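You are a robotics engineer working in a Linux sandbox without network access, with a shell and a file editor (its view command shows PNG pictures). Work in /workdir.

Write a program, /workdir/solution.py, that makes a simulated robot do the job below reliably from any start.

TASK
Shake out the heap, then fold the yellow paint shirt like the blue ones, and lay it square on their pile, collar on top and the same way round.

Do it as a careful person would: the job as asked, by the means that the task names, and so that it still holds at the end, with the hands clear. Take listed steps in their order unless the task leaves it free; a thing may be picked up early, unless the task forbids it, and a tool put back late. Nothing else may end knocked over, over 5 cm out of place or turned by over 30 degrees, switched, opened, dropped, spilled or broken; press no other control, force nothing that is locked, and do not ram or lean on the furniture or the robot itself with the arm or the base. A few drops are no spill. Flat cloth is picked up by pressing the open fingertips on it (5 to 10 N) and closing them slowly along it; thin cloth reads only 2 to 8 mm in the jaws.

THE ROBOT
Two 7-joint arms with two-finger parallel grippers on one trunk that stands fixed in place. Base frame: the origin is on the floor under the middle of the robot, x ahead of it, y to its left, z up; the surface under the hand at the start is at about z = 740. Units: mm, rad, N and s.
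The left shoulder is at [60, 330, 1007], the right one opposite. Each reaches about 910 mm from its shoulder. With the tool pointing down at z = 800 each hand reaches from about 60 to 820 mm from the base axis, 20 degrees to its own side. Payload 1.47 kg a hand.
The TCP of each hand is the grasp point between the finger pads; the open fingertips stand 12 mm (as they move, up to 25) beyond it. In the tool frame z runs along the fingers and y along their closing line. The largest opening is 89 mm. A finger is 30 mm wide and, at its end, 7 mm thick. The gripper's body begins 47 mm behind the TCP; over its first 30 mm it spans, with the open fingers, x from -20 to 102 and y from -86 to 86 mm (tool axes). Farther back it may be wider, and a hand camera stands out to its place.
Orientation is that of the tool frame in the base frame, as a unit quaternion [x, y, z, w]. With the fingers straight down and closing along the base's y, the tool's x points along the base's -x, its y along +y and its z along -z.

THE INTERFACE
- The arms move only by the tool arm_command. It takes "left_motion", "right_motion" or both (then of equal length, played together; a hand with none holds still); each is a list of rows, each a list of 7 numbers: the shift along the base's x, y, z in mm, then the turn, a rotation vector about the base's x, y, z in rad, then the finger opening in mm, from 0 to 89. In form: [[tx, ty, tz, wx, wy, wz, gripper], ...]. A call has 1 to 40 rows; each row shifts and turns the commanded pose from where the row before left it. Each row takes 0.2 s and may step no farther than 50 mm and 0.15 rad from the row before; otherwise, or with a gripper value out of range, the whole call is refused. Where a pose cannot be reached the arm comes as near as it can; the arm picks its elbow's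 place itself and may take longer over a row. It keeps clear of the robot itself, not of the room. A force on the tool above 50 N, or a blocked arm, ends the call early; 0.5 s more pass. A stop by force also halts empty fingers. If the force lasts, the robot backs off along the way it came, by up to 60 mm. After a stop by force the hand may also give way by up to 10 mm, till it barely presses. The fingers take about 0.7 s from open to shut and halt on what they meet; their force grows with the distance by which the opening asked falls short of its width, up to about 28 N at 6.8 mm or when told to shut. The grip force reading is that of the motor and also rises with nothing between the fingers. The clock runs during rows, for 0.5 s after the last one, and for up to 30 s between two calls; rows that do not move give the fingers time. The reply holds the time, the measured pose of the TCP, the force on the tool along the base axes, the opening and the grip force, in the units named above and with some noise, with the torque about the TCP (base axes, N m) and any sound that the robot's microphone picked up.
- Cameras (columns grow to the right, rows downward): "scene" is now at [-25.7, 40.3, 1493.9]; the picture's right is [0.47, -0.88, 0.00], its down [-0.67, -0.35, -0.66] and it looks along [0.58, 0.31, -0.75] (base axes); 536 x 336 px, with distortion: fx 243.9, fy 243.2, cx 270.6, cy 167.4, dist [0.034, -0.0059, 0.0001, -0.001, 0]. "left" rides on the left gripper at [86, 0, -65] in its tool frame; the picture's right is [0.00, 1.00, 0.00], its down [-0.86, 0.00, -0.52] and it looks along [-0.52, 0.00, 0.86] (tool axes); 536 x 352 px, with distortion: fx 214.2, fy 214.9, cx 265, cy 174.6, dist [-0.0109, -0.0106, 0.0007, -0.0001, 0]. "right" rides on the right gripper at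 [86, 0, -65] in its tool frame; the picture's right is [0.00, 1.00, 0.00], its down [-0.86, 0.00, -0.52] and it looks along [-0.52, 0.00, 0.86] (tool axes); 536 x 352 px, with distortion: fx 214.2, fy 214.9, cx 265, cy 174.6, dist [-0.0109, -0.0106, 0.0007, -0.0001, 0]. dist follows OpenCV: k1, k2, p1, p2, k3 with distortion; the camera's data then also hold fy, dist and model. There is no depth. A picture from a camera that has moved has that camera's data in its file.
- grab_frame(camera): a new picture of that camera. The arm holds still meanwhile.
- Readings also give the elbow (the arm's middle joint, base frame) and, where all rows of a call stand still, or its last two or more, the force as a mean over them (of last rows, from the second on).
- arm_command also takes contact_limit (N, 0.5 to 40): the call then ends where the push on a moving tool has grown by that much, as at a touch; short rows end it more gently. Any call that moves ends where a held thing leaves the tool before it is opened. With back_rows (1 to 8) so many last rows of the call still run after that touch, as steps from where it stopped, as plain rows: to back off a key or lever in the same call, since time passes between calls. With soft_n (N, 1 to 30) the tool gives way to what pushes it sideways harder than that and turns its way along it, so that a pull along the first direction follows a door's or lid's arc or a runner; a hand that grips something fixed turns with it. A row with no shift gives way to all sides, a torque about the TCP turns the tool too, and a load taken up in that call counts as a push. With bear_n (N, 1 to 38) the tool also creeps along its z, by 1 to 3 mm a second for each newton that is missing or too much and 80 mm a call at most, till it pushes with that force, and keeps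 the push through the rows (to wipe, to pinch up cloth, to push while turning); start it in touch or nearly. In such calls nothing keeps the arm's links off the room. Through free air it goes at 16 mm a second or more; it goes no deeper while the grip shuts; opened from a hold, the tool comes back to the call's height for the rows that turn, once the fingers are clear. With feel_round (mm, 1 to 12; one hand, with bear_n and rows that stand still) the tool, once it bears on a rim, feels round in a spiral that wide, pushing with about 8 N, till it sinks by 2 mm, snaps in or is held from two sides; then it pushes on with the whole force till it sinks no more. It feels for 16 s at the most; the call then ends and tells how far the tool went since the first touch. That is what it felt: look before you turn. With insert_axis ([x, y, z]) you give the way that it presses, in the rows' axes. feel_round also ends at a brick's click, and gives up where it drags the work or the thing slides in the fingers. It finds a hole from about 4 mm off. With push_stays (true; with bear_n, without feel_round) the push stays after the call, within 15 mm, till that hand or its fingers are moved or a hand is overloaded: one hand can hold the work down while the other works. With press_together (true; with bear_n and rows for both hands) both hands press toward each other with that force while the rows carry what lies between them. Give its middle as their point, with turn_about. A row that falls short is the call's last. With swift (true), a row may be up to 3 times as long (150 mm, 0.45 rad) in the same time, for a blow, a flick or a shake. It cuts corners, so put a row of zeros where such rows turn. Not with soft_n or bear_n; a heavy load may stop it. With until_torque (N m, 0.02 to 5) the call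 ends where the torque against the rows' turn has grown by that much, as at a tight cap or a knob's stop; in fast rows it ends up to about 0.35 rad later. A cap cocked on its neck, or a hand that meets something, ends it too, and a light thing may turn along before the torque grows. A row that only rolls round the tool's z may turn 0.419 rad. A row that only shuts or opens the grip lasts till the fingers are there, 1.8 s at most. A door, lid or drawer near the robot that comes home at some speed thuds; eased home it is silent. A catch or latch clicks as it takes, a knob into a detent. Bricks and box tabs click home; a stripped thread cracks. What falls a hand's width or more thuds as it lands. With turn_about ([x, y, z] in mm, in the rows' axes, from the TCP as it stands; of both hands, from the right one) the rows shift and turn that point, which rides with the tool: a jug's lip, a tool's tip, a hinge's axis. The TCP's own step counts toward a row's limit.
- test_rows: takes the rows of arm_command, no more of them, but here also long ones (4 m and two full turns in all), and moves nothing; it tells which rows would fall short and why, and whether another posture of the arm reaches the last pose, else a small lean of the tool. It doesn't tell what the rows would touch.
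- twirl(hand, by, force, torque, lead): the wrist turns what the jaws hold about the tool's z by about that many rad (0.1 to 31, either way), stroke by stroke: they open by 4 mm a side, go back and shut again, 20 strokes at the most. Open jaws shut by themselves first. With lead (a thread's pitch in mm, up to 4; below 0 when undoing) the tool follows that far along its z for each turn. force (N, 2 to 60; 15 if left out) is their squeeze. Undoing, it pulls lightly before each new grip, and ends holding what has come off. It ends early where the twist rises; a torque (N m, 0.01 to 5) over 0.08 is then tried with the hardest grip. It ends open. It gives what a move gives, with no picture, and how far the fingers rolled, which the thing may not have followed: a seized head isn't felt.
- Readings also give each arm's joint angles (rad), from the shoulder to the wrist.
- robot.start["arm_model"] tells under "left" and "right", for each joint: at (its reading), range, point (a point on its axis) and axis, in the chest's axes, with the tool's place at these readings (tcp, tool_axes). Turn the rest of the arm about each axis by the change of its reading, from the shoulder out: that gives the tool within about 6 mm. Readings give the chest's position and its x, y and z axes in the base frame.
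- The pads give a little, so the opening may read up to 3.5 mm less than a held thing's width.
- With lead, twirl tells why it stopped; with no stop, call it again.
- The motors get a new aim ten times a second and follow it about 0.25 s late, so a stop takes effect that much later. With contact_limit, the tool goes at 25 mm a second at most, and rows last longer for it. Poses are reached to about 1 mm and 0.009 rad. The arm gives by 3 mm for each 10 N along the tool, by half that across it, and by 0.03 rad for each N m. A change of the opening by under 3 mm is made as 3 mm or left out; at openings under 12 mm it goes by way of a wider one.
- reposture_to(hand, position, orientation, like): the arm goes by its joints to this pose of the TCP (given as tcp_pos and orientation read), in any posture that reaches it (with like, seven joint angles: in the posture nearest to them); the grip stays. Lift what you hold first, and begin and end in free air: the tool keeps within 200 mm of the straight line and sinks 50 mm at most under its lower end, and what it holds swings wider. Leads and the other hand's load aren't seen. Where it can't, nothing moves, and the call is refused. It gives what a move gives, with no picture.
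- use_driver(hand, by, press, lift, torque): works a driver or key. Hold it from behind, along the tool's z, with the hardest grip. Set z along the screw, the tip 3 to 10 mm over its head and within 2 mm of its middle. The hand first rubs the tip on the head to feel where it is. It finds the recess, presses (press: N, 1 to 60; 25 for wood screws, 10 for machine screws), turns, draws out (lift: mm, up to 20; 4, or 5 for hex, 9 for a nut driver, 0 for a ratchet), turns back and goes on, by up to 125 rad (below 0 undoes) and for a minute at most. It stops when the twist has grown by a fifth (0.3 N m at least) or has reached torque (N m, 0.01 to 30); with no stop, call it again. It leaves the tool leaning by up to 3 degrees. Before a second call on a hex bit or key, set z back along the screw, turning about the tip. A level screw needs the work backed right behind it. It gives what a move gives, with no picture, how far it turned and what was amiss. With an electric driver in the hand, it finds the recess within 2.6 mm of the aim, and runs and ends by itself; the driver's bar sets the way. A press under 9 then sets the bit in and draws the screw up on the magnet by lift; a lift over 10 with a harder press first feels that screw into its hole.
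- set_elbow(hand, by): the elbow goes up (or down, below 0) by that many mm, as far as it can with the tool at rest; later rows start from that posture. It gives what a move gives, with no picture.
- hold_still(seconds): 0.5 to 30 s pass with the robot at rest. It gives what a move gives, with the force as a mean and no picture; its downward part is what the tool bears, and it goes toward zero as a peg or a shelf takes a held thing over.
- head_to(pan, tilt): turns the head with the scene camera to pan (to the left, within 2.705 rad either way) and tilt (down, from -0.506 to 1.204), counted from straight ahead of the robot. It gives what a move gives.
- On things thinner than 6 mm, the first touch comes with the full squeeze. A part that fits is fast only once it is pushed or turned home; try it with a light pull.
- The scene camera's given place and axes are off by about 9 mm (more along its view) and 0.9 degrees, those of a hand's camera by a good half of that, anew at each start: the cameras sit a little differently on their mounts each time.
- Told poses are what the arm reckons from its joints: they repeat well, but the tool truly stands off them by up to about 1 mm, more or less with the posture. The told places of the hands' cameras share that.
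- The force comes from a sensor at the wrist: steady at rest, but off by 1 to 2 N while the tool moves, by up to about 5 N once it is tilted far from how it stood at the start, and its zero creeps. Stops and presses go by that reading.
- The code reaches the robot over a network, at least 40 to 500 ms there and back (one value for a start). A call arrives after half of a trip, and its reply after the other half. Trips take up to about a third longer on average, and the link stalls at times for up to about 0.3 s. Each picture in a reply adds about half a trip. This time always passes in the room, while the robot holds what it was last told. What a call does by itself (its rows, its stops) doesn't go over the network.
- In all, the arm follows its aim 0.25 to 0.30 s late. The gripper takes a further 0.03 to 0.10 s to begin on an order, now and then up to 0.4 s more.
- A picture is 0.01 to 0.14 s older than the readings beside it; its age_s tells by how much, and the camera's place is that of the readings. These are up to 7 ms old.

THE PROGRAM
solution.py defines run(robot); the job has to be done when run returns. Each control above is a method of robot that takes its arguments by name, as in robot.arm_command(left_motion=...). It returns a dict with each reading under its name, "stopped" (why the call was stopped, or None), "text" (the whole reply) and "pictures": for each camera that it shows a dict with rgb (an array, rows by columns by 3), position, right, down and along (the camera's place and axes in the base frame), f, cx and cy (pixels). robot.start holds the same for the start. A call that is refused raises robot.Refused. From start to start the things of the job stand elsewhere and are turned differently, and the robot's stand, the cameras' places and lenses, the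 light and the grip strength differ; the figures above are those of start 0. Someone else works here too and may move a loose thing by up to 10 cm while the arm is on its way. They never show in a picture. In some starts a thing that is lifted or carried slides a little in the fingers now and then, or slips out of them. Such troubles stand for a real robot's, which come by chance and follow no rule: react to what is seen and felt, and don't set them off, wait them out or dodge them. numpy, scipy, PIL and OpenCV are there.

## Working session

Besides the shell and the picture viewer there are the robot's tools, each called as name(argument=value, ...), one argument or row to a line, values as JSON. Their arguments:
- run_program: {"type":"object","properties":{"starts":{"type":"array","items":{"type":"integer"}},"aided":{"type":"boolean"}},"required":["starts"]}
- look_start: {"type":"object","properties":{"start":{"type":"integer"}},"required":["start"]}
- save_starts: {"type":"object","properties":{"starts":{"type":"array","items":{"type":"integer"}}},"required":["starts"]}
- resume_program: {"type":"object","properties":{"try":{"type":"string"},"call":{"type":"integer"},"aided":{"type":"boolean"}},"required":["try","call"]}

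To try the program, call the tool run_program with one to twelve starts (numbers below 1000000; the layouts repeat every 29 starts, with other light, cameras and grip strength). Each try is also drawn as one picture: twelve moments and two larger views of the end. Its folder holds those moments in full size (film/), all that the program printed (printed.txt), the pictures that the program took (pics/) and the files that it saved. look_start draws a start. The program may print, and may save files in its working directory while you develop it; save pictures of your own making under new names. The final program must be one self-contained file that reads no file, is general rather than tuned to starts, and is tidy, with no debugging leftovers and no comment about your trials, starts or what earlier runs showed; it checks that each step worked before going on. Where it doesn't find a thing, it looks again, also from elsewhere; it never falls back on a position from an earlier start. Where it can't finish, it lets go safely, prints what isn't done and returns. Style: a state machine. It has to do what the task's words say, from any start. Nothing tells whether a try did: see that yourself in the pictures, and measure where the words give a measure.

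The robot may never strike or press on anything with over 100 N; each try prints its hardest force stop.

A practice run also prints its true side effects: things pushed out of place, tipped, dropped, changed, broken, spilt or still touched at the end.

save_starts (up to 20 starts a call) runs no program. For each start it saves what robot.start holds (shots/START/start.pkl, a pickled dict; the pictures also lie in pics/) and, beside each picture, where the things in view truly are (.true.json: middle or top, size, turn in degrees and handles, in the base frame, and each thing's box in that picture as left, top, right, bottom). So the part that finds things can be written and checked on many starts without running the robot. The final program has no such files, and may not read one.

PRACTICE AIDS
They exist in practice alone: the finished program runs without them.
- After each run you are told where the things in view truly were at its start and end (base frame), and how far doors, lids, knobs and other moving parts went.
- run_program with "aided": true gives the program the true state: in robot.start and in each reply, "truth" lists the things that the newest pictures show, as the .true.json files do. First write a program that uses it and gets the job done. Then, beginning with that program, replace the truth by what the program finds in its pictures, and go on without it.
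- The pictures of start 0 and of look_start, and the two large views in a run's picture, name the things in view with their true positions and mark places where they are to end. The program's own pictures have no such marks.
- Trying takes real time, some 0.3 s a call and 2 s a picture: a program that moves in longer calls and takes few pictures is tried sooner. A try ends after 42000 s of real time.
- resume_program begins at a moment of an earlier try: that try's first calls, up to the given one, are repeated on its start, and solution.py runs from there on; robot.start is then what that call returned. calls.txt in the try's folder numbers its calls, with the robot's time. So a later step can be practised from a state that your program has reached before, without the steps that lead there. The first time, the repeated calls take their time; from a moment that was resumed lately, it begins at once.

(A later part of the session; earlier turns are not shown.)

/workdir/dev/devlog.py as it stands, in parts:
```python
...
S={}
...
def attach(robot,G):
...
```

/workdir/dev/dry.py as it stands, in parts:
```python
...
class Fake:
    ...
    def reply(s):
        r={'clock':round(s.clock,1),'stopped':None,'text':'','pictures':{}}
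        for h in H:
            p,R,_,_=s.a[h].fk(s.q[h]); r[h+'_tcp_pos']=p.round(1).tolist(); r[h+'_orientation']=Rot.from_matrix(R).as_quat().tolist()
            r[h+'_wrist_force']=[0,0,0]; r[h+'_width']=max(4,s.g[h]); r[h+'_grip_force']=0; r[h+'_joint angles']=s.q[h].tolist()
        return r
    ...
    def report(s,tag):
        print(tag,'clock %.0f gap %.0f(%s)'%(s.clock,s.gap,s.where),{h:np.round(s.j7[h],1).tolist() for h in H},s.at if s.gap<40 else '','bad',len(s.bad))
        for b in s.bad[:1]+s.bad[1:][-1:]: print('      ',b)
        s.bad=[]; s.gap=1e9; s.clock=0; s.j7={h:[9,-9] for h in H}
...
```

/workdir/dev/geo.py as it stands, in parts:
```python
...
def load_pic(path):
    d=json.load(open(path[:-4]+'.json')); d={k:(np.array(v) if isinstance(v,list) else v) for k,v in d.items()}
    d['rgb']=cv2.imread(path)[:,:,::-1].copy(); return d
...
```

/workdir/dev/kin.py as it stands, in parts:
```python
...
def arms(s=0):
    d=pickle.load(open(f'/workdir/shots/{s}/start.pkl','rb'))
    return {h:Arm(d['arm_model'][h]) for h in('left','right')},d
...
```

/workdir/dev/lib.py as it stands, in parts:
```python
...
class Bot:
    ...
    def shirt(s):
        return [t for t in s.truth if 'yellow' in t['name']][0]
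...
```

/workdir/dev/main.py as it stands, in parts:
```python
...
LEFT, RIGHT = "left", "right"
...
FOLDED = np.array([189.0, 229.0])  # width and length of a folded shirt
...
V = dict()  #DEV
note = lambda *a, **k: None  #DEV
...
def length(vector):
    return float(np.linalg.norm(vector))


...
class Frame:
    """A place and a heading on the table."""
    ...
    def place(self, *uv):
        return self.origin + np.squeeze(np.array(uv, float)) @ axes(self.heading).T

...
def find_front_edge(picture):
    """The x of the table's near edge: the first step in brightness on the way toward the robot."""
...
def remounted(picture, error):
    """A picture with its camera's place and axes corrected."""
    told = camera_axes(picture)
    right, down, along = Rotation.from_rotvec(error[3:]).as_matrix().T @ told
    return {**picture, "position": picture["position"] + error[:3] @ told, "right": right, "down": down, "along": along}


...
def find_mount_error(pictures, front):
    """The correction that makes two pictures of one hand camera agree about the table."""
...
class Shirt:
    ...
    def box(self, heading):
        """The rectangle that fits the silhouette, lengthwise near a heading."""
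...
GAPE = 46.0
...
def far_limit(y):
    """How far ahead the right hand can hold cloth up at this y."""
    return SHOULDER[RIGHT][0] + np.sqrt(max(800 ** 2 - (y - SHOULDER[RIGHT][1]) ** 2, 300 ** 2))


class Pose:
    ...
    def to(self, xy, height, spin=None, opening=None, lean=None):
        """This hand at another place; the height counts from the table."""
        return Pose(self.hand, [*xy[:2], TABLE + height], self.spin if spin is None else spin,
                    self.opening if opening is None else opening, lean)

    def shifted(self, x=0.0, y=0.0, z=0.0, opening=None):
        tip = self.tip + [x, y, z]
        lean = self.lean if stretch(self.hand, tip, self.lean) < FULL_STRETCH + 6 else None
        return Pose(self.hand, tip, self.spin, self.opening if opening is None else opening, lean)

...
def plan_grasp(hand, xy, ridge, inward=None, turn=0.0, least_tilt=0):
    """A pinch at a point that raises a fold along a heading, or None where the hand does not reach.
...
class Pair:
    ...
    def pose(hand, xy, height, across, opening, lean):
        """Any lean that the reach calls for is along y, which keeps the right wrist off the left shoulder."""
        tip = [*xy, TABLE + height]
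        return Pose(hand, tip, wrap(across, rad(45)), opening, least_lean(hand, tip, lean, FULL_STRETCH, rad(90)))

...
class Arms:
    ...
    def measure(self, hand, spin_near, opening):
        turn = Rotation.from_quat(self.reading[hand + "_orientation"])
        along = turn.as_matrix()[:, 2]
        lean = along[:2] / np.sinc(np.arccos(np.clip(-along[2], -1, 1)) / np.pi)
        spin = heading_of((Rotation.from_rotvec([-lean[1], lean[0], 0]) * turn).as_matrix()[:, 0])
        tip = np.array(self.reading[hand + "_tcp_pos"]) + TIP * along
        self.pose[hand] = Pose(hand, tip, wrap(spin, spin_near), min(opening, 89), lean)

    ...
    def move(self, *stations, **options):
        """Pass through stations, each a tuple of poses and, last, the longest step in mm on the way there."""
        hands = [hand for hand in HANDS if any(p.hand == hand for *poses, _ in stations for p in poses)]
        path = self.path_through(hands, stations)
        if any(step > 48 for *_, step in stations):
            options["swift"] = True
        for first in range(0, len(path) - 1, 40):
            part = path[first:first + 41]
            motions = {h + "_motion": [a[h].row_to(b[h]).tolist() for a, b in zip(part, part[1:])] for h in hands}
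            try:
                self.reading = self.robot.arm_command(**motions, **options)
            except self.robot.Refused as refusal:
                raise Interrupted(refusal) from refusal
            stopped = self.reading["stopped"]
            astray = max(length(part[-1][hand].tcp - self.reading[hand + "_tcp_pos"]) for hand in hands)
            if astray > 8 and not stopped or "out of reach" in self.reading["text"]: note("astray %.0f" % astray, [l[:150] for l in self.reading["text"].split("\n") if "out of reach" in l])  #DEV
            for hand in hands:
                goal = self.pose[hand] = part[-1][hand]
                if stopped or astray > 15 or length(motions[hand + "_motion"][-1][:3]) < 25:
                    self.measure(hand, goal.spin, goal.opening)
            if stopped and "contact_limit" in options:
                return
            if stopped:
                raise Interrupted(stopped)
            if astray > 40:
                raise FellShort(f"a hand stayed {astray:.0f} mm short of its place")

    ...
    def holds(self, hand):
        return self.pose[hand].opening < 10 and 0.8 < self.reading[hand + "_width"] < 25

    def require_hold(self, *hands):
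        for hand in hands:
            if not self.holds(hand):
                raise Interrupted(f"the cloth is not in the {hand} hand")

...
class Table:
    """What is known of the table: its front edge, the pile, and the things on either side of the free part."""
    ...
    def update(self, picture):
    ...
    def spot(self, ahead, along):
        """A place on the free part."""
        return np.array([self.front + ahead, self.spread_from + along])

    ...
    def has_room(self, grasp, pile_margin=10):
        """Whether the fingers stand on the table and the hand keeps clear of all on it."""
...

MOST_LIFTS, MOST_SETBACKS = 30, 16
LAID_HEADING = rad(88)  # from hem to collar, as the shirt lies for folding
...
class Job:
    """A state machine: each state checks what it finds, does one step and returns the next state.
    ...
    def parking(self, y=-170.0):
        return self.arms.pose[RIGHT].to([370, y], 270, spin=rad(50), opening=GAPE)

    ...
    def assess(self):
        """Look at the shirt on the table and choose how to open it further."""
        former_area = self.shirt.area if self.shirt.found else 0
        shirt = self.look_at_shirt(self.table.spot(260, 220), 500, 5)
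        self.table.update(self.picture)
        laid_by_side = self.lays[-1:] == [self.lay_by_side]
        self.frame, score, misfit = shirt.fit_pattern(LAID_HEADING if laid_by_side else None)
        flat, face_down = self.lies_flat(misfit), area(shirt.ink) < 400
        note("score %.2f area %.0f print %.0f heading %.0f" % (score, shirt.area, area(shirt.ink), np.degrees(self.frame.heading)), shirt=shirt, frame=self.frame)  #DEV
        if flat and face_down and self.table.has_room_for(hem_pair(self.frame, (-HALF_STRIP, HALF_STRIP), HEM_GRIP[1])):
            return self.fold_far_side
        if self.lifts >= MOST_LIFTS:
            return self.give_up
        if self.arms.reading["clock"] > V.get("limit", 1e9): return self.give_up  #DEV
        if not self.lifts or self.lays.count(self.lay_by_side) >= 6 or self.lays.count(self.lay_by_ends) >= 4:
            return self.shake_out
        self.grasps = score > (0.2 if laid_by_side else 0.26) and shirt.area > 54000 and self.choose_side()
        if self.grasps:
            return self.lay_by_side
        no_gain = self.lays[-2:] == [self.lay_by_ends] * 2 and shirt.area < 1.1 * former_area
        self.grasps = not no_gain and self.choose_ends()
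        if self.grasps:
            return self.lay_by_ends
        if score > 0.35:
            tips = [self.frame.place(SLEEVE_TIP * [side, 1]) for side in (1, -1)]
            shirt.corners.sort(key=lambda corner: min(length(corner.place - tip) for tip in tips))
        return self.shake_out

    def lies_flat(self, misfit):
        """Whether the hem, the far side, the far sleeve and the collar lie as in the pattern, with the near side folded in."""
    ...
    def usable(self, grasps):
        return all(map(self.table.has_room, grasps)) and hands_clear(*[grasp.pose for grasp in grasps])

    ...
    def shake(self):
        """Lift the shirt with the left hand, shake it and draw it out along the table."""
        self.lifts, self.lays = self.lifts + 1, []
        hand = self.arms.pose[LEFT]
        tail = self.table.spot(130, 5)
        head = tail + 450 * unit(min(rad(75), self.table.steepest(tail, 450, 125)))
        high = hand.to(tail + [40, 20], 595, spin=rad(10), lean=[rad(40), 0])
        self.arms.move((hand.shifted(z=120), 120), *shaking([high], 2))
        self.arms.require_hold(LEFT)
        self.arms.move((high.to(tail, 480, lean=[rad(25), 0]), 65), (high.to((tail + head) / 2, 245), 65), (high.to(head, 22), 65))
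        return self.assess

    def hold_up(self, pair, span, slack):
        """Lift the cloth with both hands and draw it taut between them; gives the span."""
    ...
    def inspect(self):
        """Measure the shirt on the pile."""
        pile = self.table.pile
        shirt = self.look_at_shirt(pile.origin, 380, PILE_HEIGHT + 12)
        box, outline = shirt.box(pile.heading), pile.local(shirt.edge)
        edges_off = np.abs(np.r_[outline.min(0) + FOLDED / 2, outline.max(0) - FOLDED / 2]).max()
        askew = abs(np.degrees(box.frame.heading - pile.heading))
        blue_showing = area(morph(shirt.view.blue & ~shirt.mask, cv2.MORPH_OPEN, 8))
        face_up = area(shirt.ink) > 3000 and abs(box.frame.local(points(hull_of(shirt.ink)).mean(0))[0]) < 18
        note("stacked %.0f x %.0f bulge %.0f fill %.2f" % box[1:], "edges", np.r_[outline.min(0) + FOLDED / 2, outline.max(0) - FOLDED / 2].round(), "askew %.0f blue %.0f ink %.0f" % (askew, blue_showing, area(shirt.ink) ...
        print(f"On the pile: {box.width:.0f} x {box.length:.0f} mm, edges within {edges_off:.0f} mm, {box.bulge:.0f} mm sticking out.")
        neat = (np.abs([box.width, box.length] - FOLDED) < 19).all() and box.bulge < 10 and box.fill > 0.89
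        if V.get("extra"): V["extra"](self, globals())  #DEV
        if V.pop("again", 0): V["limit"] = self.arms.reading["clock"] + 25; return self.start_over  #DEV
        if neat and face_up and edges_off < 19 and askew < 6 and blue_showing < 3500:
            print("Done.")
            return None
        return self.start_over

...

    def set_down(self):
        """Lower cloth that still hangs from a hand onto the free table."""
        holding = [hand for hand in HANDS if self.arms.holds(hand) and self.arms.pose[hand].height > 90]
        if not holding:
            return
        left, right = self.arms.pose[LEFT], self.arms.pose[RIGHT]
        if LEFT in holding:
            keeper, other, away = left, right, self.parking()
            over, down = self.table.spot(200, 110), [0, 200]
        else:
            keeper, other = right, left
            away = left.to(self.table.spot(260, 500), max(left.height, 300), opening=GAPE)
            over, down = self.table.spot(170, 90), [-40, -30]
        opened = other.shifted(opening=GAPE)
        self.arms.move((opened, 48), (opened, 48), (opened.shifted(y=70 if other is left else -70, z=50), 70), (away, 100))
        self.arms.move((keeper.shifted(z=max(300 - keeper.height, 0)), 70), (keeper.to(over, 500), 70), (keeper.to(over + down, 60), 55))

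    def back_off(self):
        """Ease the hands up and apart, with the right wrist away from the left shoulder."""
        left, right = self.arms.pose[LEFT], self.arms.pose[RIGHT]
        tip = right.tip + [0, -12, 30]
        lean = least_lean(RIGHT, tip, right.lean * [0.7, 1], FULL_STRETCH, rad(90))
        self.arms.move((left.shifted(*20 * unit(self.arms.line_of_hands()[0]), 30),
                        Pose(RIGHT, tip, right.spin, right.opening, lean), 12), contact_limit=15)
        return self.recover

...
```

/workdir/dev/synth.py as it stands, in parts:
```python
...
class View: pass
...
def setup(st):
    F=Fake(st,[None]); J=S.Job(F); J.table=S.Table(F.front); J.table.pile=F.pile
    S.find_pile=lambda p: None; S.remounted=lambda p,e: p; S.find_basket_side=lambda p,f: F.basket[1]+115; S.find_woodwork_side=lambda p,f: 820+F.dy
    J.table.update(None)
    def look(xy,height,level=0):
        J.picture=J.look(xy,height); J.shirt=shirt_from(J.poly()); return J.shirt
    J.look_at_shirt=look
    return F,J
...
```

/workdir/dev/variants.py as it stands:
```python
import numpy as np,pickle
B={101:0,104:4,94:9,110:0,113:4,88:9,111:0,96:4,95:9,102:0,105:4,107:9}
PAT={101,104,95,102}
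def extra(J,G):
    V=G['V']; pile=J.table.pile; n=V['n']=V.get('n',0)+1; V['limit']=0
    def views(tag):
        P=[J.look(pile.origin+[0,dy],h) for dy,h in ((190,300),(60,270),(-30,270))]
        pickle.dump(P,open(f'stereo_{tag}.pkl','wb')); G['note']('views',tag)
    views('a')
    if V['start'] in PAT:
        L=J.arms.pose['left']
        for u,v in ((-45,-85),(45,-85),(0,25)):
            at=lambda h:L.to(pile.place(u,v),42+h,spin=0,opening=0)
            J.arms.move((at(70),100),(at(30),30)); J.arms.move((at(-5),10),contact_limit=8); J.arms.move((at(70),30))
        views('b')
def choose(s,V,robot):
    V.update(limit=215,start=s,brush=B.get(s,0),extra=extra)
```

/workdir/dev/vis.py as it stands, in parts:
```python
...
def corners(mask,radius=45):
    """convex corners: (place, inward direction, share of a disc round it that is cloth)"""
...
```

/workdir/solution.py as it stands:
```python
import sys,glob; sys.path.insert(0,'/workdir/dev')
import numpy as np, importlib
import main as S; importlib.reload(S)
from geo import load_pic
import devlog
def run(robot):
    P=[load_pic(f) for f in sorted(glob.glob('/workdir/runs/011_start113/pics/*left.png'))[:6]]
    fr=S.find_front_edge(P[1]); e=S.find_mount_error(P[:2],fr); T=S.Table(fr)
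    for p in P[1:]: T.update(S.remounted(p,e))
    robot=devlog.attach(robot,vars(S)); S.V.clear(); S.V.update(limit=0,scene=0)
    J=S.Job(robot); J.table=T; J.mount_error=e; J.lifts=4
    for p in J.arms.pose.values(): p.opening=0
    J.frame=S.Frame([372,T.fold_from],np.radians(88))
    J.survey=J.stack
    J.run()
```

```bash
cd /workdir && cp dev/main.py solution.py; grep -v "own \[" runs/014_start113/detail.txt | cut -c1-230
```

```text
V {'limit': 215, 'start': 113, 'brush': 4, 'extra': <function extra at 0x7f97fc8eb920>}
##  stack
[1] look real 87 clock 130.9 rows 11 
      l [440.0, 443.0, 836.3] F [0.3, 0.1, 0.4] w 43.5 0.0 q [1.59, -1.04, -1.58, 2.14, -0.99, 1.55, 0.43]
      r [304.7, 439.1, 794.4] F [-0.7, -0.8, 0.7] w 43.5 0.0 q [1.3, 1.17, 0.1, 0.92, -0.9, 0.68, 1.99]
##  astray 658 ['right hand out of reach, approached as far as the arm can: row 3 (row 3: the arm would meet the other arm; short by 35.0 mm and 0.0 rad)']
##  interrupted a hand stayed 658 mm short of its place
##  back_off
[2] back_off real 113 clock 133.0 rows 4 
      l [460.6, 441.9, 866.6] F [0.4, 0.1, 0.5] w 88.8 0.1 q [1.65, -1.03, -1.55, 2.04, -0.95, 1.62, 0.42]
      r [308.8, 426.7, 825.5] F [-0.3, -0.7, 0.6] w 46.8 0.0 q [1.17, 1.06, 0.24, 1.02, -0.77, 0.68, 1.82]
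##  recover
##  stack
[3] look real 118 clock 135.7 rows 9 
      l [354.4, 292.8, 1183.3] F [0.0, 0.1, -0.2] w 88.8 0.1 q [1.28, -1.0, -0.44, 2.1, -0.64, 1.75, 0.8]
      r [369.7, -169.7, 1035.1] F [0.0, 0.3, -0.1] w 46.8 0.0 q [0.43, -0.44, 0.04, 2.27, 0.02, 1.31, -0.42]
[4] look real 121 clock 137.3 rows 0 
##  elbow left 86 [-88.8, 424.7, 1246.9] [0.515, -0.81, -0.175, 2.152, -0.236, 1.496, 0.356] clock: 137.3 left_tcp_pos: [354.5, 292.6, 1183.0] left_orientation: [0.988, -0.001, 0.155, 0.002] left_wrist_force: [0.0, -0.3, 0.0] left
## <1> parcel 176 x 213 bulge 3 fill 0.95 [366. 285.] 89 pile [371.  89.] 18
[6] pinch real 128 clock 140.7 rows 6 
      l [436.7, 287.8, 810.9] F [0.3, -0.1, 0.9] w 51.5 0.1 q [0.51, 0.18, -0.37, 2.3, 0.01, 0.96, 0.11]
      r [290.4, 289.1, 813.1] F [-0.4, -0.4, 0.2] w 51.5 0.0 q [1.02, 0.75, 0.38, 1.52, -0.81, 0.88, 1.82]
[7] pinch real 159 clock 143.4 rows 2 
      l [436.3, 287.4, 779.4] F [0.4, 0.0, 1.1] w 51.5 0.5 q [0.5, 0.26, -0.36, 2.31, 0.04, 0.87, 0.09]
      r [291.1, 288.6, 780.1] F [-0.4, -0.2, 0.5] w 51.5 0.4 q [1.03, 0.81, 0.35, 1.52, -0.85, 0.83, 1.86]
[8] pinch real 213 clock 145.9 rows 9 
      l [436.8, 310.8, 774.7] F [-0.1, -1.8, 6.4] w 7.2 14.3 q [0.46, 0.26, -0.37, 2.33, 0.03, 0.85, 0.04]
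      r [297.0, 314.7, 774.1] F [0.6, -1.4, 6.7] w 7.2 20.0 q [1.07, 0.9, 0.34, 1.37, -0.84, 0.87, 1.83]
##  astray 8 []
[9] stack real 286 clock 149.2 rows 12 
      l [409.3, 386.6, 1056.0] F [-0.8, -1.1, 0.4] w 6.5 12.5 q [0.22, -0.27, -0.44, 2.02, 0.08, 1.58, 0.74]
      r [327.7, 263.1, 1051.3] F [0.7, 0.0, 0.3] w 6.8 19.6 q [0.24, 0.42, 1.02, 1.66, -0.26, 0.77, 0.34]
##  hanging
[10] stack real 407 clock 155.1 rows 25 
      l [257.7, 126.6, 824.7] F [0.3, -0.9, 2.7] w 6.5 12.9 q [0.61, -0.55, 0.25, 3.06, 0.62, 0.41, 2.18]
      r [303.0, -13.0, 822.6] F [0.5, 0.8, 1.6] w 6.8 19.1 q [-0.91, 0.53, 1.57, 2.66, -0.32, 0.35, -0.97]
##  laid
##  inspect
[11] look real 451 clock 158.5 rows 12 
      l [313.3, 89.2, 1142.3] F [0.0, -0.3, 0.1] w 88.8 0.0 q [0.81, -0.58, 0.08, 2.14, -0.21, 1.39, 0.9]
      r [370.9, -170.3, 1034.1] F [-0.2, 0.2, 0.0] w 46.8 0.0 q [-1.86, 0.57, 2.51, 2.26, -0.34, 1.38, -0.08]
## <2> stacked 183 x 227 bulge 8 fill 0.97 edges [ -4.  -9.   6. -10.] askew 2 blue 0 ink 5696 True
```

View /workdir/runs/014_start113/film.png

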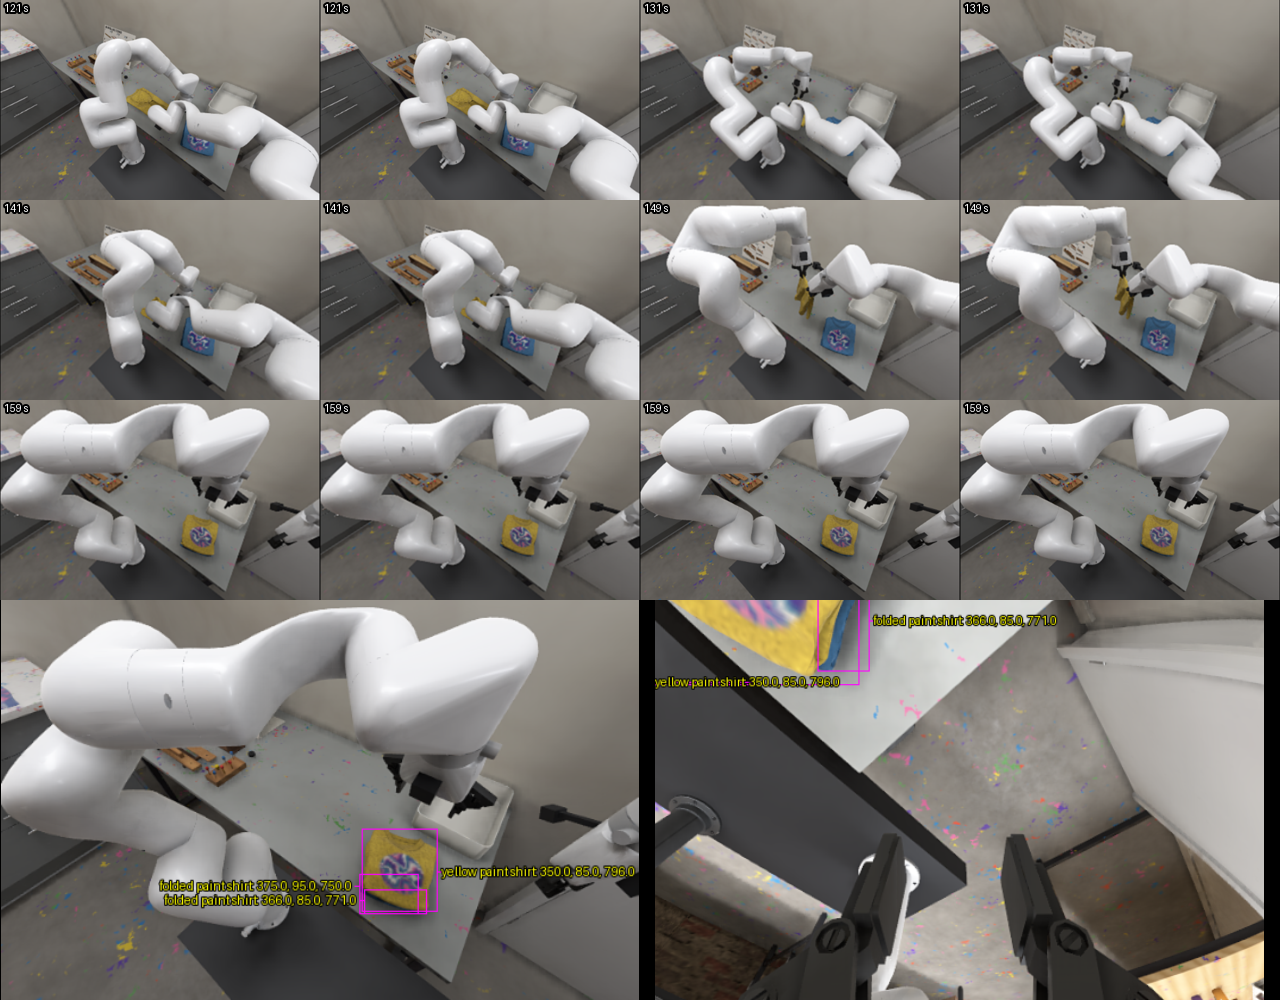

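```bash
cd /workdir
python - <<'EOF'
s=open('dev/main.py').read()
def rep(a,b,n=1):
    global s
    assert s.count(a)==n,(s.count(a),a)
    s=s.replace(a,b)
rep('''            for hand in hands:
                goal = self.pose[hand] = part[-1][hand]
                if stopped or astray > 15 or length(motions[hand + "_motion"][-1][:3]) < 25:
                    self.measure(hand, goal.spin, goal.opening)
''','''            for hand in hands:
                goal = self.pose[hand] = part[-1][hand]
                cut_short = (stopped or astray > 40) and goal.opening > 10
                if stopped or astray > 15 or length(motions[hand + "_motion"][-1][:3]) < 25:
                    self.measure(hand, goal.spin, self.reading[hand + "_width"] if cut_short else goal.opening)
''')
open('dev/main.py','w').write(s)
EOF
cat > dev/strip.py <<'EOF'
s=[l for l in open('/workdir/dev/main.py') if not l.rstrip().endswith('#DEV')]
open('/workdir/solution.py','w').write(''.join(s)); print(len(s),'lines')
EOF
echo "def choose(s,V,robot): pass" > dev/variants.py
cat > solution.py <<'EOF'
import sys,glob; sys.path.insert(0,'/workdir/dev')
import numpy as np, importlib
import main as S; importlib.reload(S)
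from geo import load_pic
import devlog
def run(robot):
    P=[load_pic(f) for f in sorted(glob.glob('/workdir/runs/011_start113/pics/*left.png'))[:6]]
    fr=S.find_front_edge(P[1]); e=S.find_mount_error(P[:2],fr); T=S.Table(fr)
    for p in P[1:]: T.update(S.remounted(p,e))
    robot=devlog.attach(robot,vars(S)); S.V.clear(); S.V.update(again=1,scene=0)
    J=S.Job(robot); J.table=T; J.mount_error=e; J.lifts=4
    for p in J.arms.pose.values(): p.opening=0
    J.frame=S.Frame([372,T.fold_from],np.radians(88))
    J.survey=J.stack
    slips=['left','right']; hold_up=J.hold_up; assess=J.assess
    def faulty(pair,span,slack):
        r=hold_up(pair,span,slack)
        if slips:
            h=slips.pop(0); p=J.arms.pose[h]
            J.arms.move(*[(p.shifted(opening=30),48)]*4); J.arms.move(*[(p.shifted(x=k%2*.3,opening=0),48) for k in range(4)])
            S.note('slipped',h); J.arms.require_hold(h)
        return r
    J.hold_up=faulty
    def limited():
        S.V['limit']=1e9 if slips and J.arms.reading['clock']<250 else 0
        return assess()
    limited.__name__='assess'; J.assess=limited
    S.V['limit']=1e9
    J.run()
EOF
```

```text
(no output)
```

resume_program(
  try="011_start113",
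  call=42,
  aided=true,
)

```text
start 113: the program ran to its end; ended at 270 s after 52 calls; force stops 0; side effects: none; picture: runs/015_start113/film.png
truly, at the start (base frame, mm): yellow paint shirt middle [472.0, 411.0, 772.0], its own corners (two of the hem, then the upper outer ends) [[551.0, 415.0, 741.0], [479.0, 407.0, 741.0], [423.0, 509.0, 741.0], [527.0, 334.0, 741.0]], the middle of its top edge [388.0, 433.0, 745.0], 20% lying open; folded paint shirt middle [369.0, 85.0, 771.0], turned -72.0 degrees; folded paint shirt middle [378.0, 95.0, 750.0], turned -74.0 degrees; shirt basket middle [697.0, 10.0, 782.0], turned 179.0 degrees
truly, at the end (base frame, mm): yellow paint shirt middle [448.0, 607.0, 756.0], its own corners (two of the hem, then the upper outer ends) [[410.0, 658.0, 754.0], [325.0, 566.0, 759.0], [435.0, 409.0, 741.0], [470.0, 666.0, 741.0]], the middle of its top edge [358.0, 574.0, 742.0], 33% lying open; folded paint shirt middle [369.0, 85.0, 771.0], turned -71.0 degrees; folded paint shirt middle [378.0, 95.0, 750.0], turned -74.0 degrees
stack broke off: a hand stayed 658 mm short of its place
On the pile: 179 x 227 mm, edges within 10 mm, 10 mm sticking out.
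lay_by_ends broke off: the cloth is not in the left hand
recover broke off: a hand stayed 329 mm short of its place
recover broke off: a hand stayed 324 mm short of its place
Not done: the yellow shirt does not lie neatly folded and square on the pile.
```

```bash
cd /workdir; grep -v "own \[" runs/015_start113/detail.txt | cut -c1-200 | sed -n '32,400p' | grep -v "^##  elbow"
```

```text
      r [327.0, 262.5, 1051.4] F [0.8, 0.3, 0.3] w 6.8 18.1 q [0.25, 0.41, 1.01, 1.67, -0.26, 0.77, 0.34]
##  hanging
[10] stack real 318 clock 154.2 rows 25 
      l [258.0, 126.0, 825.0] F [1.2, -0.3, 2.5] w 6.5 12.9 q [0.61, -0.54, 0.24, 3.06, 0.6, 0.41, 2.19]
      r [304.3, -12.3, 822.6] F [0.6, 0.8, 1.4] w 6.8 17.7 q [-0.9, 0.51, 1.57, 2.66, -0.3, 0.35, -0.99]
##  laid
##  inspect
[11] look real 355 clock 157.7 rows 12 
      l [313.0, 89.8, 1142.2] F [0.2, -0.1, -0.2] w 88.8 0.0 q [0.82, -0.58, 0.07, 2.14, -0.2, 1.39, 0.9]
      r [369.8, -170.4, 1033.6] F [0.2, 0.2, -0.1] w 46.8 0.0 q [-1.87, 0.57, 2.52, 2.26, -0.33, 1.37, -0.08]
## <2> stacked 179 x 227 bulge 10 fill 0.96 edges [ 0. -7. 10. -8.] askew 3 blue 0 ink 5796 True
##  start_over
##  shake_out
##  pick_up
[13] look real 359 clock 159.1 rows 2 
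      l [306.1, 85.1, 1182.9] F [0.0, 0.0, 0.1] w 88.8 0.0 q [0.81, -0.55, 0.1, 1.99, -0.19, 1.5, 0.9]
      r [369.7, -170.3, 1033.6] F [0.0, 0.3, -0.1] w 46.8 0.1 q [-1.87, 0.57, 2.51, 2.26, -0.33, 1.37, -0.08]
[15] pinch real 362 clock 161.2 rows 5 
      l [412.4, 148.5, 910.8] F [0.0, -0.1, 0.3] w 46.0 0.1 q [0.84, -0.19, -0.36, 2.4, -0.08, 0.92, 0.06]
[16] pinch real 391 clock 166.1 rows 7 stopped in row 6 (left hand): the force on the tool changed 
      l [412.3, 148.0, 815.9] F [0.1, -0.2, 2.1] w 46.0 0.4 q [0.83, 0.03, -0.35, 2.51, 0.02, 0.61, -0.02]
[17] pinch real 580 clock 174.2 rows 9 
      l [413.7, 146.0, 813.3] F [-0.7, -1.2, 8.0] w 5.5 2.9 q [0.83, 0.04, -0.35, 2.5, 0.03, 0.59, -0.03]
##  shake
[18] shake real 630 clock 177.5 rows 13 
      l [349.3, 314.0, 1353.8] F [0.7, 0.4, -1.0] w 3.5 27.9 q [0.52, -0.82, -0.11, 1.81, -0.35, 1.5, 0.51]
[19] shake real 690 clock 181.9 rows 13 
      l [517.3, 697.7, 786.5] F [0.0, -0.1, 0.3] w 3.5 28.1 q [-0.02, 0.82, -0.82, 1.68, 0.7, 0.97, -0.93]
##  assess
[20] look real 706 clock 185.7 rows 9 
      l [399.0, 506.4, 1262.0] F [0.2, 0.0, -0.1] w 88.8 0.0 q [0.43, -0.53, -0.6, 1.63, -0.24, 1.64, -0.21]
      r [370.6, -170.1, 1033.9] F [0.0, 0.2, 0.2] w 46.8 0.1 q [-1.87, 0.57, 2.51, 2.26, -0.33, 1.37, -0.08]
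##  shares [0.32 0.   0.   0.  ] near [137. 162. 194. 243. 188.]
## <3> score 0.24 area 57024 print 3112 heading 215
##  lay_by_ends
[22] pinch real 721 clock 189.7 rows 7 
      l [531.6, 688.1, 803.1] F [0.2, 0.0, 0.1] w 45.5 0.1 q [-0.01, 0.78, -0.8, 1.66, 0.66, 0.98, -0.05]
      r [400.1, 374.8, 810.2] F [0.1, -0.4, 1.0] w 46.8 0.0 q [-1.87, -1.16, 2.68, 0.87, 0.83, 0.92, -0.98]
[23] pinch real 748 clock 192.4 rows 2 
      l [531.1, 689.1, 771.8] F [0.1, -0.2, 1.2] w 45.5 0.1 q [-0.02, 0.84, -0.78, 1.67, 0.72, 0.94, -0.08]
      r [400.0, 375.1, 775.6] F [0.0, -0.3, 1.3] w 46.8 0.0 q [-1.87, -1.23, 2.69, 0.85, 0.85, 0.88, -1.0]
[24] pinch real 936 clock 201.1 rows 9 
      l [531.9, 690.0, 770.0] F [-0.6, -0.1, 7.0] w 7.5 5.9 q [-0.03, 0.85, -0.78, 1.66, 0.72, 0.93, -0.08]
      r [399.8, 379.9, 772.8] F [0.2, -0.6, 7.0] w 7.2 10.3 q [-1.88, -1.26, 2.69, 0.79, 0.86, 0.89, -0.99]
[25] hold_up real 1005 clock 203.1 rows 6 
      l [608.8, 542.6, 1112.1] F [0.2, -0.2, 0.0] w 4.5 27.8 q [0.17, 0.57, -0.94, 1.03, 0.47, 1.7, 0.4]
      r [475.5, 243.2, 1108.7] F [0.1, -0.6, 0.7] w 6.8 8.9 q [-1.72, -0.67, 2.29, 1.02, 0.57, 1.23, -0.99]
[26] hold_up real 1057 clock 205.0 rows 18 stopped in row 6 (right hand): the force on the tool changed
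      l [616.9, 562.0, 1112.4] F [-0.5, -1.4, -0.3] w 4.5 28.1 q [0.17, 0.57, -0.94, 1.06, 0.47, 1.61, 0.38]
      r [466.6, 225.6, 1110.4] F [0.4, 1.1, 0.5] w 6.8 9.4 q [-1.74, -0.66, 2.28, 0.99, 0.56, 1.34, -0.99]
##  span 362.35975132886813
[27] faulty real 1097 clock 206.7 rows 4 
      l [617.4, 562.7, 1112.7] F [0.4, 0.1, 0.1] w 30.0 0.1 q [0.18, 0.56, -0.94, 1.08, 0.46, 1.6, 0.38]
[28] faulty real 1139 clock 208.2 rows 4 
      l [616.7, 562.3, 1112.8] F [0.2, 0.2, 0.3] w 0.0 21.0 q [0.17, 0.56, -0.94, 1.07, 0.47, 1.61, 0.38]
##  slipped left
##  interrupted the cloth is not in the left hand
##  recover
[29] set_down real 1207 clock 210.9 rows 7 
      l [454.6, 785.7, 1113.0] F [0.3, -0.2, 0.6] w 45.5 0.1 q [-0.34, 0.59, -0.92, 1.01, 0.48, 1.66, -0.08]
[30] set_down real 1278 clock 214.0 rows 13 
      r [350.2, 355.4, 1151.1] F [0.0, -1.2, 0.7] w 6.5 9.3 q [-1.42, -0.6, 2.28, 1.18, 0.64, 0.86, -0.83]
##  astray 329 ['right hand out of reach, approached as far as the arm can: row 8 (row 8: the arm would meet the other arm; short by 54.0 mm and 0.105 rad)']
##  interrupted a hand stayed 329 mm short of its place
##  back_off
[31] back_off real 1338 clock 216.9 rows 3 
      l [457.1, 802.4, 1142.2] F [0.3, 0.4, 0.0] w 45.5 0.2 q [-0.26, 0.54, -1.0, 1.08, 0.5, 1.53, -0.11]
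      r [351.9, 344.0, 1180.6] F [-0.2, -1.1, 0.8] w 6.5 8.4 q [-1.51, -0.59, 2.31, 1.06, 0.68, 1.02, -0.83]
##  recover
[32] set_down real 1369 clock 218.6 rows 5 
      l [452.7, 785.9, 1143.7] F [-0.6, 0.7, 0.1] w 45.5 0.2 q [-0.3, 0.54, -0.96, 1.03, 0.48, 1.62, -0.08]
[33] set_down real 1406 clock 220.6 rows 11 
      r [350.2, 354.8, 1146.4] F [-0.2, -1.2, 0.7] w 6.5 9.0 q [-1.41, -0.6, 2.27, 1.2, 0.64, 0.84, -0.84]
##  astray 324 ['right hand out of reach, approached as far as the arm can: row 6 (row 6: the arm would meet the other arm; short by 52.0 mm and 0.087 rad)']
##  interrupted a hand stayed 324 mm short of its place
##  back_off
[34] back_off real 1445 clock 222.7 rows 3 
      l [457.0, 802.0, 1171.1] F [0.3, 0.2, -0.2] w 45.5 0.1 q [-0.26, 0.48, -0.98, 1.08, 0.46, 1.49, -0.09]
      r [351.8, 343.1, 1177.6] F [0.0, -0.9, 0.6] w 6.5 9.0 q [-1.49, -0.58, 2.3, 1.09, 0.68, 0.99, -0.84]
##  recover
[35] set_down real 1480 clock 224.5 rows 5 
      l [454.2, 783.2, 1172.8] F [1.0, -0.2, -0.1] w 45.5 0.0 q [-0.24, 0.49, -0.99, 1.04, 0.46, 1.59, -0.07]
[36] set_down real 1551 clock 227.4 rows 11 
      r [324.6, 345.4, 826.3] F [0.2, 0.2, 2.2] w 6.5 8.3 q [-1.6, -1.09, 2.44, 0.99, 0.69, 1.12, -0.77]
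##  assess
[37] look real 1605 clock 230.6 rows 10 
      l [397.9, 506.6, 1264.1] F [-0.5, -0.3, 0.1] w 88.8 0.1 q [0.36, -0.51, -0.57, 1.64, -0.21, 1.62, -0.24]
      r [369.5, -169.8, 1033.6] F [0.2, 0.0, 0.4] w 44.5 0.1 q [-1.57, 0.72, 2.33, 2.24, -0.5, 1.46, 0.09]
##  shares [0.   0.   0.83 0.53] near [  -0.   -0. -100.  -57.    1.]
## <4> score 0.20 area 29464 print 1032 heading -19
##  shake_out
[39] pinch real 1614 clock 233.0 rows 5 
      l [272.4, 401.9, 801.9] F [0.1, 0.2, 0.2] w 46.5 0.0 q [0.18, -0.66, -0.7, 3.05, -0.63, 0.74, -0.15]
[40] pinch real 1646 clock 235.0 rows 2 
      l [272.9, 402.4, 772.0] F [0.2, -0.2, 5.0] w 46.5 0.7 q [0.2, -0.47, -0.76, 3.07, -0.67, 0.52, -0.15]
[41] pinch real 1748 clock 238.9 rows 9 
      l [274.7, 403.1, 773.9] F [0.0, 1.6, 7.0] w 8.5 20.5 q [0.2, -0.48, -0.76, 3.07, -0.66, 0.52, -0.15]
##  shake
[42] shake real 1833 clock 242.6 rows 14 
      l [348.4, 311.1, 1353.7] F [0.4, 0.2, -1.1] w 7.2 16.7 q [0.03, -0.81, 0.03, 1.82, -0.01, 1.44, 0.22]
[43] shake real 1929 clock 246.7 rows 13 
      l [520.5, 699.2, 786.8] F [0.1, 0.0, 0.6] w 7.2 16.7 q [-0.33, 0.66, -0.41, 1.71, 0.34, 0.83, -0.72]
##  assess
[44] look real 1972 clock 250.3 rows 9 
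      l [398.9, 507.8, 1262.5] F [0.2, 0.1, -0.1] w 88.8 0.0 q [-0.11, -0.41, -0.31, 1.64, 0.0, 1.6, -0.41]
      r [369.8, -170.2, 1034.1] F [0.2, -0.1, 0.1] w 44.5 0.0 q [-1.57, 0.72, 2.33, 2.24, -0.5, 1.46, 0.09]
##  shares [0.   0.   0.   0.42] near [ -0.  -0.  -0. 241. 200.]
## <5> score 0.23 area 36624 print 0 heading -36
##  shake_out
[46] pinch real 1986 clock 253.3 rows 6 
      l [563.3, 699.5, 802.8] F [-0.1, 0.0, 0.0] w 46.0 0.1 q [-0.33, 0.75, -0.4, 1.5, 0.34, 0.96, -0.0]
[47] pinch real 2022 clock 255.2 rows 2 
      l [564.6, 700.3, 773.8] F [0.8, 0.2, 4.1] w 46.0 0.0 q [-0.35, 0.8, -0.38, 1.51, 0.35, 0.9, -0.01]
[48] pinch real 2114 clock 258.9 rows 9 
      l [566.1, 701.5, 773.8] F [0.5, 0.5, 7.1] w 7.5 18.5 q [-0.35, 0.8, -0.38, 1.5, 0.35, 0.9, -0.01]
##  shake
[49] shake real 2201 clock 262.6 rows 15 
      l [348.5, 310.0, 1352.0] F [0.4, 0.0, -0.8] w 6.8 16.4 q [-0.01, -0.82, 0.05, 1.83, 0.01, 1.43, 0.22]
[50] shake real 2288 clock 266.7 rows 13 
      l [519.5, 699.4, 787.1] F [0.0, 0.2, 0.6] w 6.8 16.0 q [-0.35, 0.66, -0.39, 1.7, 0.32, 0.84, -0.71]
##  assess
[51] look real 2322 clock 270.2 rows 9 
      l [398.9, 507.9, 1262.3] F [0.1, 0.3, -0.3] w 88.8 0.1 q [-0.14, -0.4, -0.3, 1.63, 0.01, 1.61, -0.43]
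      r [370.5, -169.8, 1034.2] F [0.0, -0.1, 0.1] w 44.5 0.0 q [-1.57, 0.72, 2.34, 2.24, -0.5, 1.46, 0.09]
##  shares [0.   0.   0.   0.74] near [ -0.  -0.  -0. 243. 231.]
## <6> score 0.25 area 47620 print 0 heading -33
##  give_up
```

View /workdir/runs/015_start113/film.png

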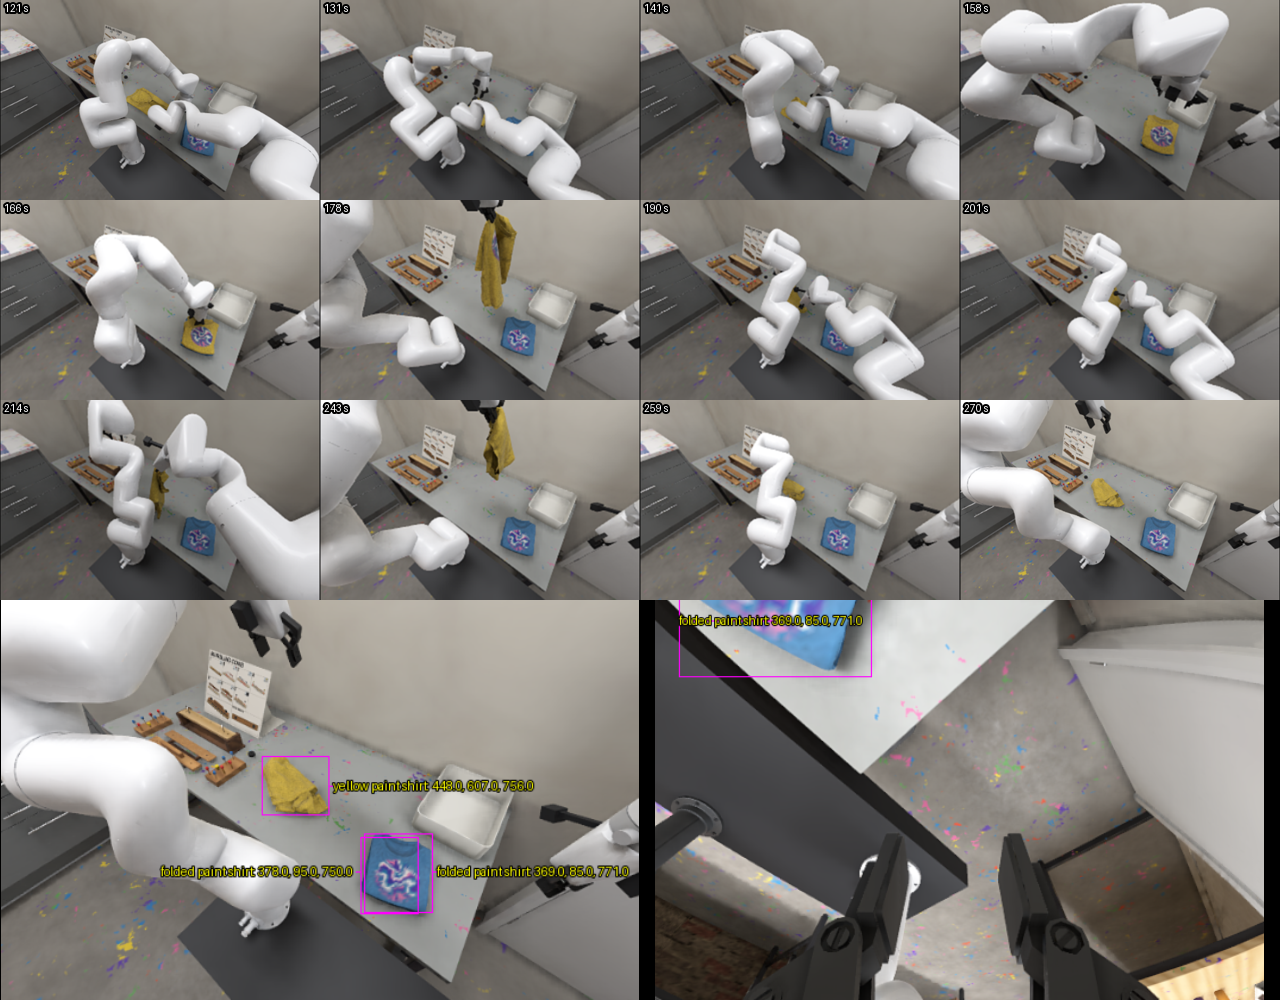

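```bash
cd /workdir && python - <<'EOF'
s=open('dev/main.py').read()
def rep(a,b,n=1):
    global s
    assert s.count(a)==n,(s.count(a),a)
    s=s.replace(a,b)
a=s.index('    def set_down(self):'); b=s.index('    def back_off(self):')
s=s[:a]+'''    def set_down(self):
        """Clear the other hand away from cloth that still hangs from one, and draw it out on the free table."""
        left, right = self.arms.pose[LEFT], self.arms.pose[RIGHT]

        def clear(hand, sideways, away):
            opened = hand.shifted(opening=GAPE)
            self.arms.move((opened, 48), (opened, 48), (opened.shifted(y=sideways, z=30), 70), (away, 100))

        if self.arms.holds(LEFT) and left.height > 90:
            clear(right, -70, self.parking())
            self.shake()
        elif self.arms.holds(RIGHT) and right.height > 90:
            clear(left, 70, left.to(self.table.spot(260, 440), max(left.height, 300), opening=GAPE))
            start, end = self.table.spot(330, 20), self.table.spot(90, 50)
            start[0] = min(start[0], far_limit(start[1]))
            self.arms.move((right.shifted(z=max(300 - right.height, 0)), 70), (right.to(start, 400), 70),
                           (right.to(start, 260), 55), (right.to(end, 30), 55))

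'''+s[b:]
rep('''(hand.shifted(z=120), 120), *shaking''','''(hand.shifted(z=np.clip(300 - hand.height, 0, 120)), 120), *shaking''')
rep('''            shirt.corners.sort(key=lambda corner: min(length(corner.place - tip) for tip in tips))
''','''            shirt.corners.sort(key=lambda corner: min(length(corner.place - tip) for tip in tips))
        elif not self.lays:  # what hung lowest in the last shake is a true corner, and lies nearest to the pile
            shirt.corners.sort(key=lambda corner: corner.place[1])
''')
rep('MOST_LIFTS, MOST_SETBACKS = 30, 16','MOST_LIFTS, MOST_SETBACKS = 34, 16\nEDGE_LIMIT, BULGE_LIMIT = 25.0, 15.0  # how far a neat fold may differ from the pile, and stick out')
rep('''        neat = (np.abs([box.width, box.length] - FOLDED) < 19).all() and box.bulge < 10 and box.fill > 0.89
''','''        share = 0.72 if self.lifts <= MOST_LIFTS - 12 else 1  # keep well within the limits while another go is possible
        square = max(*np.abs([box.width, box.length] - FOLDED), edges_off) < share * EDGE_LIMIT and askew < 6
        neat = box.bulge < share * BULGE_LIMIT and box.fill > 0.89
''')
rep('''        if V.get("extra"): V["extra"](self, globals())  #DEV
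''','')
rep('''if neat and face_up and edges_off < 19 and askew < 6 and blue_showing < 3500:''','''if square and neat and face_up and blue_showing < 3500:''')
open('dev/main.py','w').write(s)
d=open('dev/dry.py').read()
if '_elbow' not in d:
    d=d.replace("r[h+'_joint angles']=s.q[h].tolist()","r[h+'_joint angles']=s.q[h].tolist(); r[h+'_elbow']=[0,0,1290]")
    open('dev/dry.py','w').write(d)
EOF
python dev/strip.py && python -m pyflakes solution.py 2>&1 | head; awk 'length>130' solution.py | wc -l; grep -n "V\.\|note(\|DEV" solution.py; cd dev; time python synth.py 14 26 23 17 12 10 7 3 24 6 0 16 2>&1 | cut -c1-200
```

```text
1124 lines
python3.13: No module named pyflakes
6
14 inspect clock 49 gap 14(pinch:4/6:L24R22) {'left': [-0.5, 2.2], 'right': [-2.1, 1.8]} [array([452., 266., 878.]), array([314., 269., 879.])] bad 0
26 inspect clock 49 gap 13(stack:3/25:L24R22) {'left': [-0.5, 2.5], 'right': [-2.1, 1.8]} [array([ 443.,  282., 1057.]), array([ 424.,  152., 1055.])] bad 0
23 inspect clock 49 gap 14(pinch:4/6:L24R22) {'left': [-0.5, 2.2], 'right': [-2.1, 1.8]} [array([452., 256., 878.]), array([314., 259., 879.])] bad 0
17 inspect clock 49 gap 13(pinch:4/6:L24R22) {'left': [-0.5, 2.3], 'right': [-2.0, 1.8]} [array([452., 251., 878.]), array([314., 254., 879.])] bad 0
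12 inspect clock 49 gap 13(pinch:4/6:L24R22) {'left': [-0.4, 2.6], 'right': [-2.1, 1.8]} [array([452., 235., 878.]), array([314., 238., 879.])] bad 9
       pinch right BASKET row0/2
       pinch right BASKET row6/9
10 inspect clock 49 gap 14(pinch:4/5:L24R22) {'left': [-0.3, 2.2], 'right': [-2.1, 1.9]} [array([452., 210., 810.]), array([314., 213., 811.])] bad 0
7 inspect clock 49 gap 14(pinch:4/5:L24R22) {'left': [-0.4, 2.2], 'right': [-2.1, 1.8]} [array([452., 234., 810.]), array([314., 237., 811.])] bad 0
3 inspect clock 49 gap 12(pinch:3/5:L24R22) {'left': [-0.3, 2.3], 'right': [-2.0, 1.7]} [array([503., 202., 878.]), array([366., 204., 879.])] bad 0
24 inspect clock 49 gap 14(pinch:4/5:L24R22) {'left': [-0.2, 2.5], 'right': [-2.2, 1.9]} [array([452., 186., 810.]), array([314., 189., 811.])] bad 0
6 inspect clock 49 gap 14(pinch:4/5:L24R22) {'left': [-0.2, 2.6], 'right': [-2.2, 1.9]} [array([452., 186., 810.]), array([314., 189., 811.])] bad 0
0 inspect clock 49 gap 14(pinch:4/5:L24R22) {'left': [-0.2, 2.2], 'right': [-2.1, 1.9]} [array([452., 198., 810.]), array([314., 201., 811.])] bad 0
16 inspect clock 49 gap 13(pinch:1/9:L24R22) {'left': [-0.2, 2.4], 'right': [-2.2, 1.8]} [array([502., 186., 778.]), array([364., 189., 779.])] bad 0
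real	0m17.398s
user	0m17.254s
sys	0m0.120s
```

```bash
cd /workdir/dev && cat > slip.py <<'EOF'
"""Dry run of set_down from the high poses, and far-fold room over all layouts."""
from synth import *
bad=[]
for st in range(29):
    F,J=setup(st); T=J.table
    for dx in (-25,0,20):
        for dy in (-25,0,20):
            f=S.Frame([max(T.front+135,385)+dx,T.fold_from-8+dy],np.radians(88))
            g=[S.plan_grasp(h,f.place(p),f.heading,-f.u) for h,p in (('left',S.SLEEVE_GRIP),('right',S.HEM_GRIP))]
            if not J.usable(g): bad.append((st,dx,dy,[bool(T.has_room(x)) for x in g]))
print(bad)
for st in (14,24,9,26):
  for keep in ('left','right'):
    F,J=setup(st); T=J.table; J.look([400,400],400); y=T.fold_from+35; x=min(S.far_limit(y),620)
    L,R=J.arms.pose['left'],J.arms.pose['right']
    J.arms.move((L.to([x+80,y+280],515,spin=1.3,opening=0 if keep=='left' else 30),R.to([x,y],425,spin=1.3,opening=0 if keep=='right' else 30),100))
    F.bad=[];F.gap=1e9; J.set_down(); J.look([450,400],500); F.report(f'{st} {keep}')
EOF
python slip.py 2>&1 | cut -c1-330
```

```text
[(4, 0, -25, [True, False]), (4, 20, -25, [True, False]), (7, 20, -25, [True, False]), (10, 0, -25, [True, False]), (10, 20, -25, [True, False]), (12, 0, -25, [True, False]), (12, 20, -25, [True, False]), (12, 20, 0, [True, False])]
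14 left clock 18 gap 171(clear:0/9:L32R22) {'left': [-0.5, 2.2], 'right': [-2.1, -0.2]}  bad 0
14 right clock 13 gap 171(clear:0/6:L32R22) {'left': [-0.3, 2.2], 'right': [-2.1, -0.0]}  bad 0
24 left clock 17 gap 167(clear:0/9:L25R22) {'left': [-0.6, 2.3], 'right': [-2.2, -0.4]}  bad 0
24 right clock 14 gap 166(clear:0/7:L25R22) {'left': [-0.3, 2.3], 'right': [-2.2, -0.0]}  bad 0
9 left clock 17 gap 167(clear:0/9:L25R22) {'left': [-0.3, 2.2], 'right': [-2.0, -0.4]}  bad 0
9 right clock 13 gap 166(clear:0/5:L25R22) {'left': [-0.3, 2.2], 'right': [-2.0, -0.3]}  bad 0
26 left clock 18 gap 172(clear:1/9:L25R22) {'left': [-0.6, 2.3], 'right': [-2.1, -0.3]}  bad 0
26 right clock 13 gap 148(look:4/10:L29R28) {'left': [-0.3, 2.3], 'right': [-2.1, 0.0]}  bad 0
```

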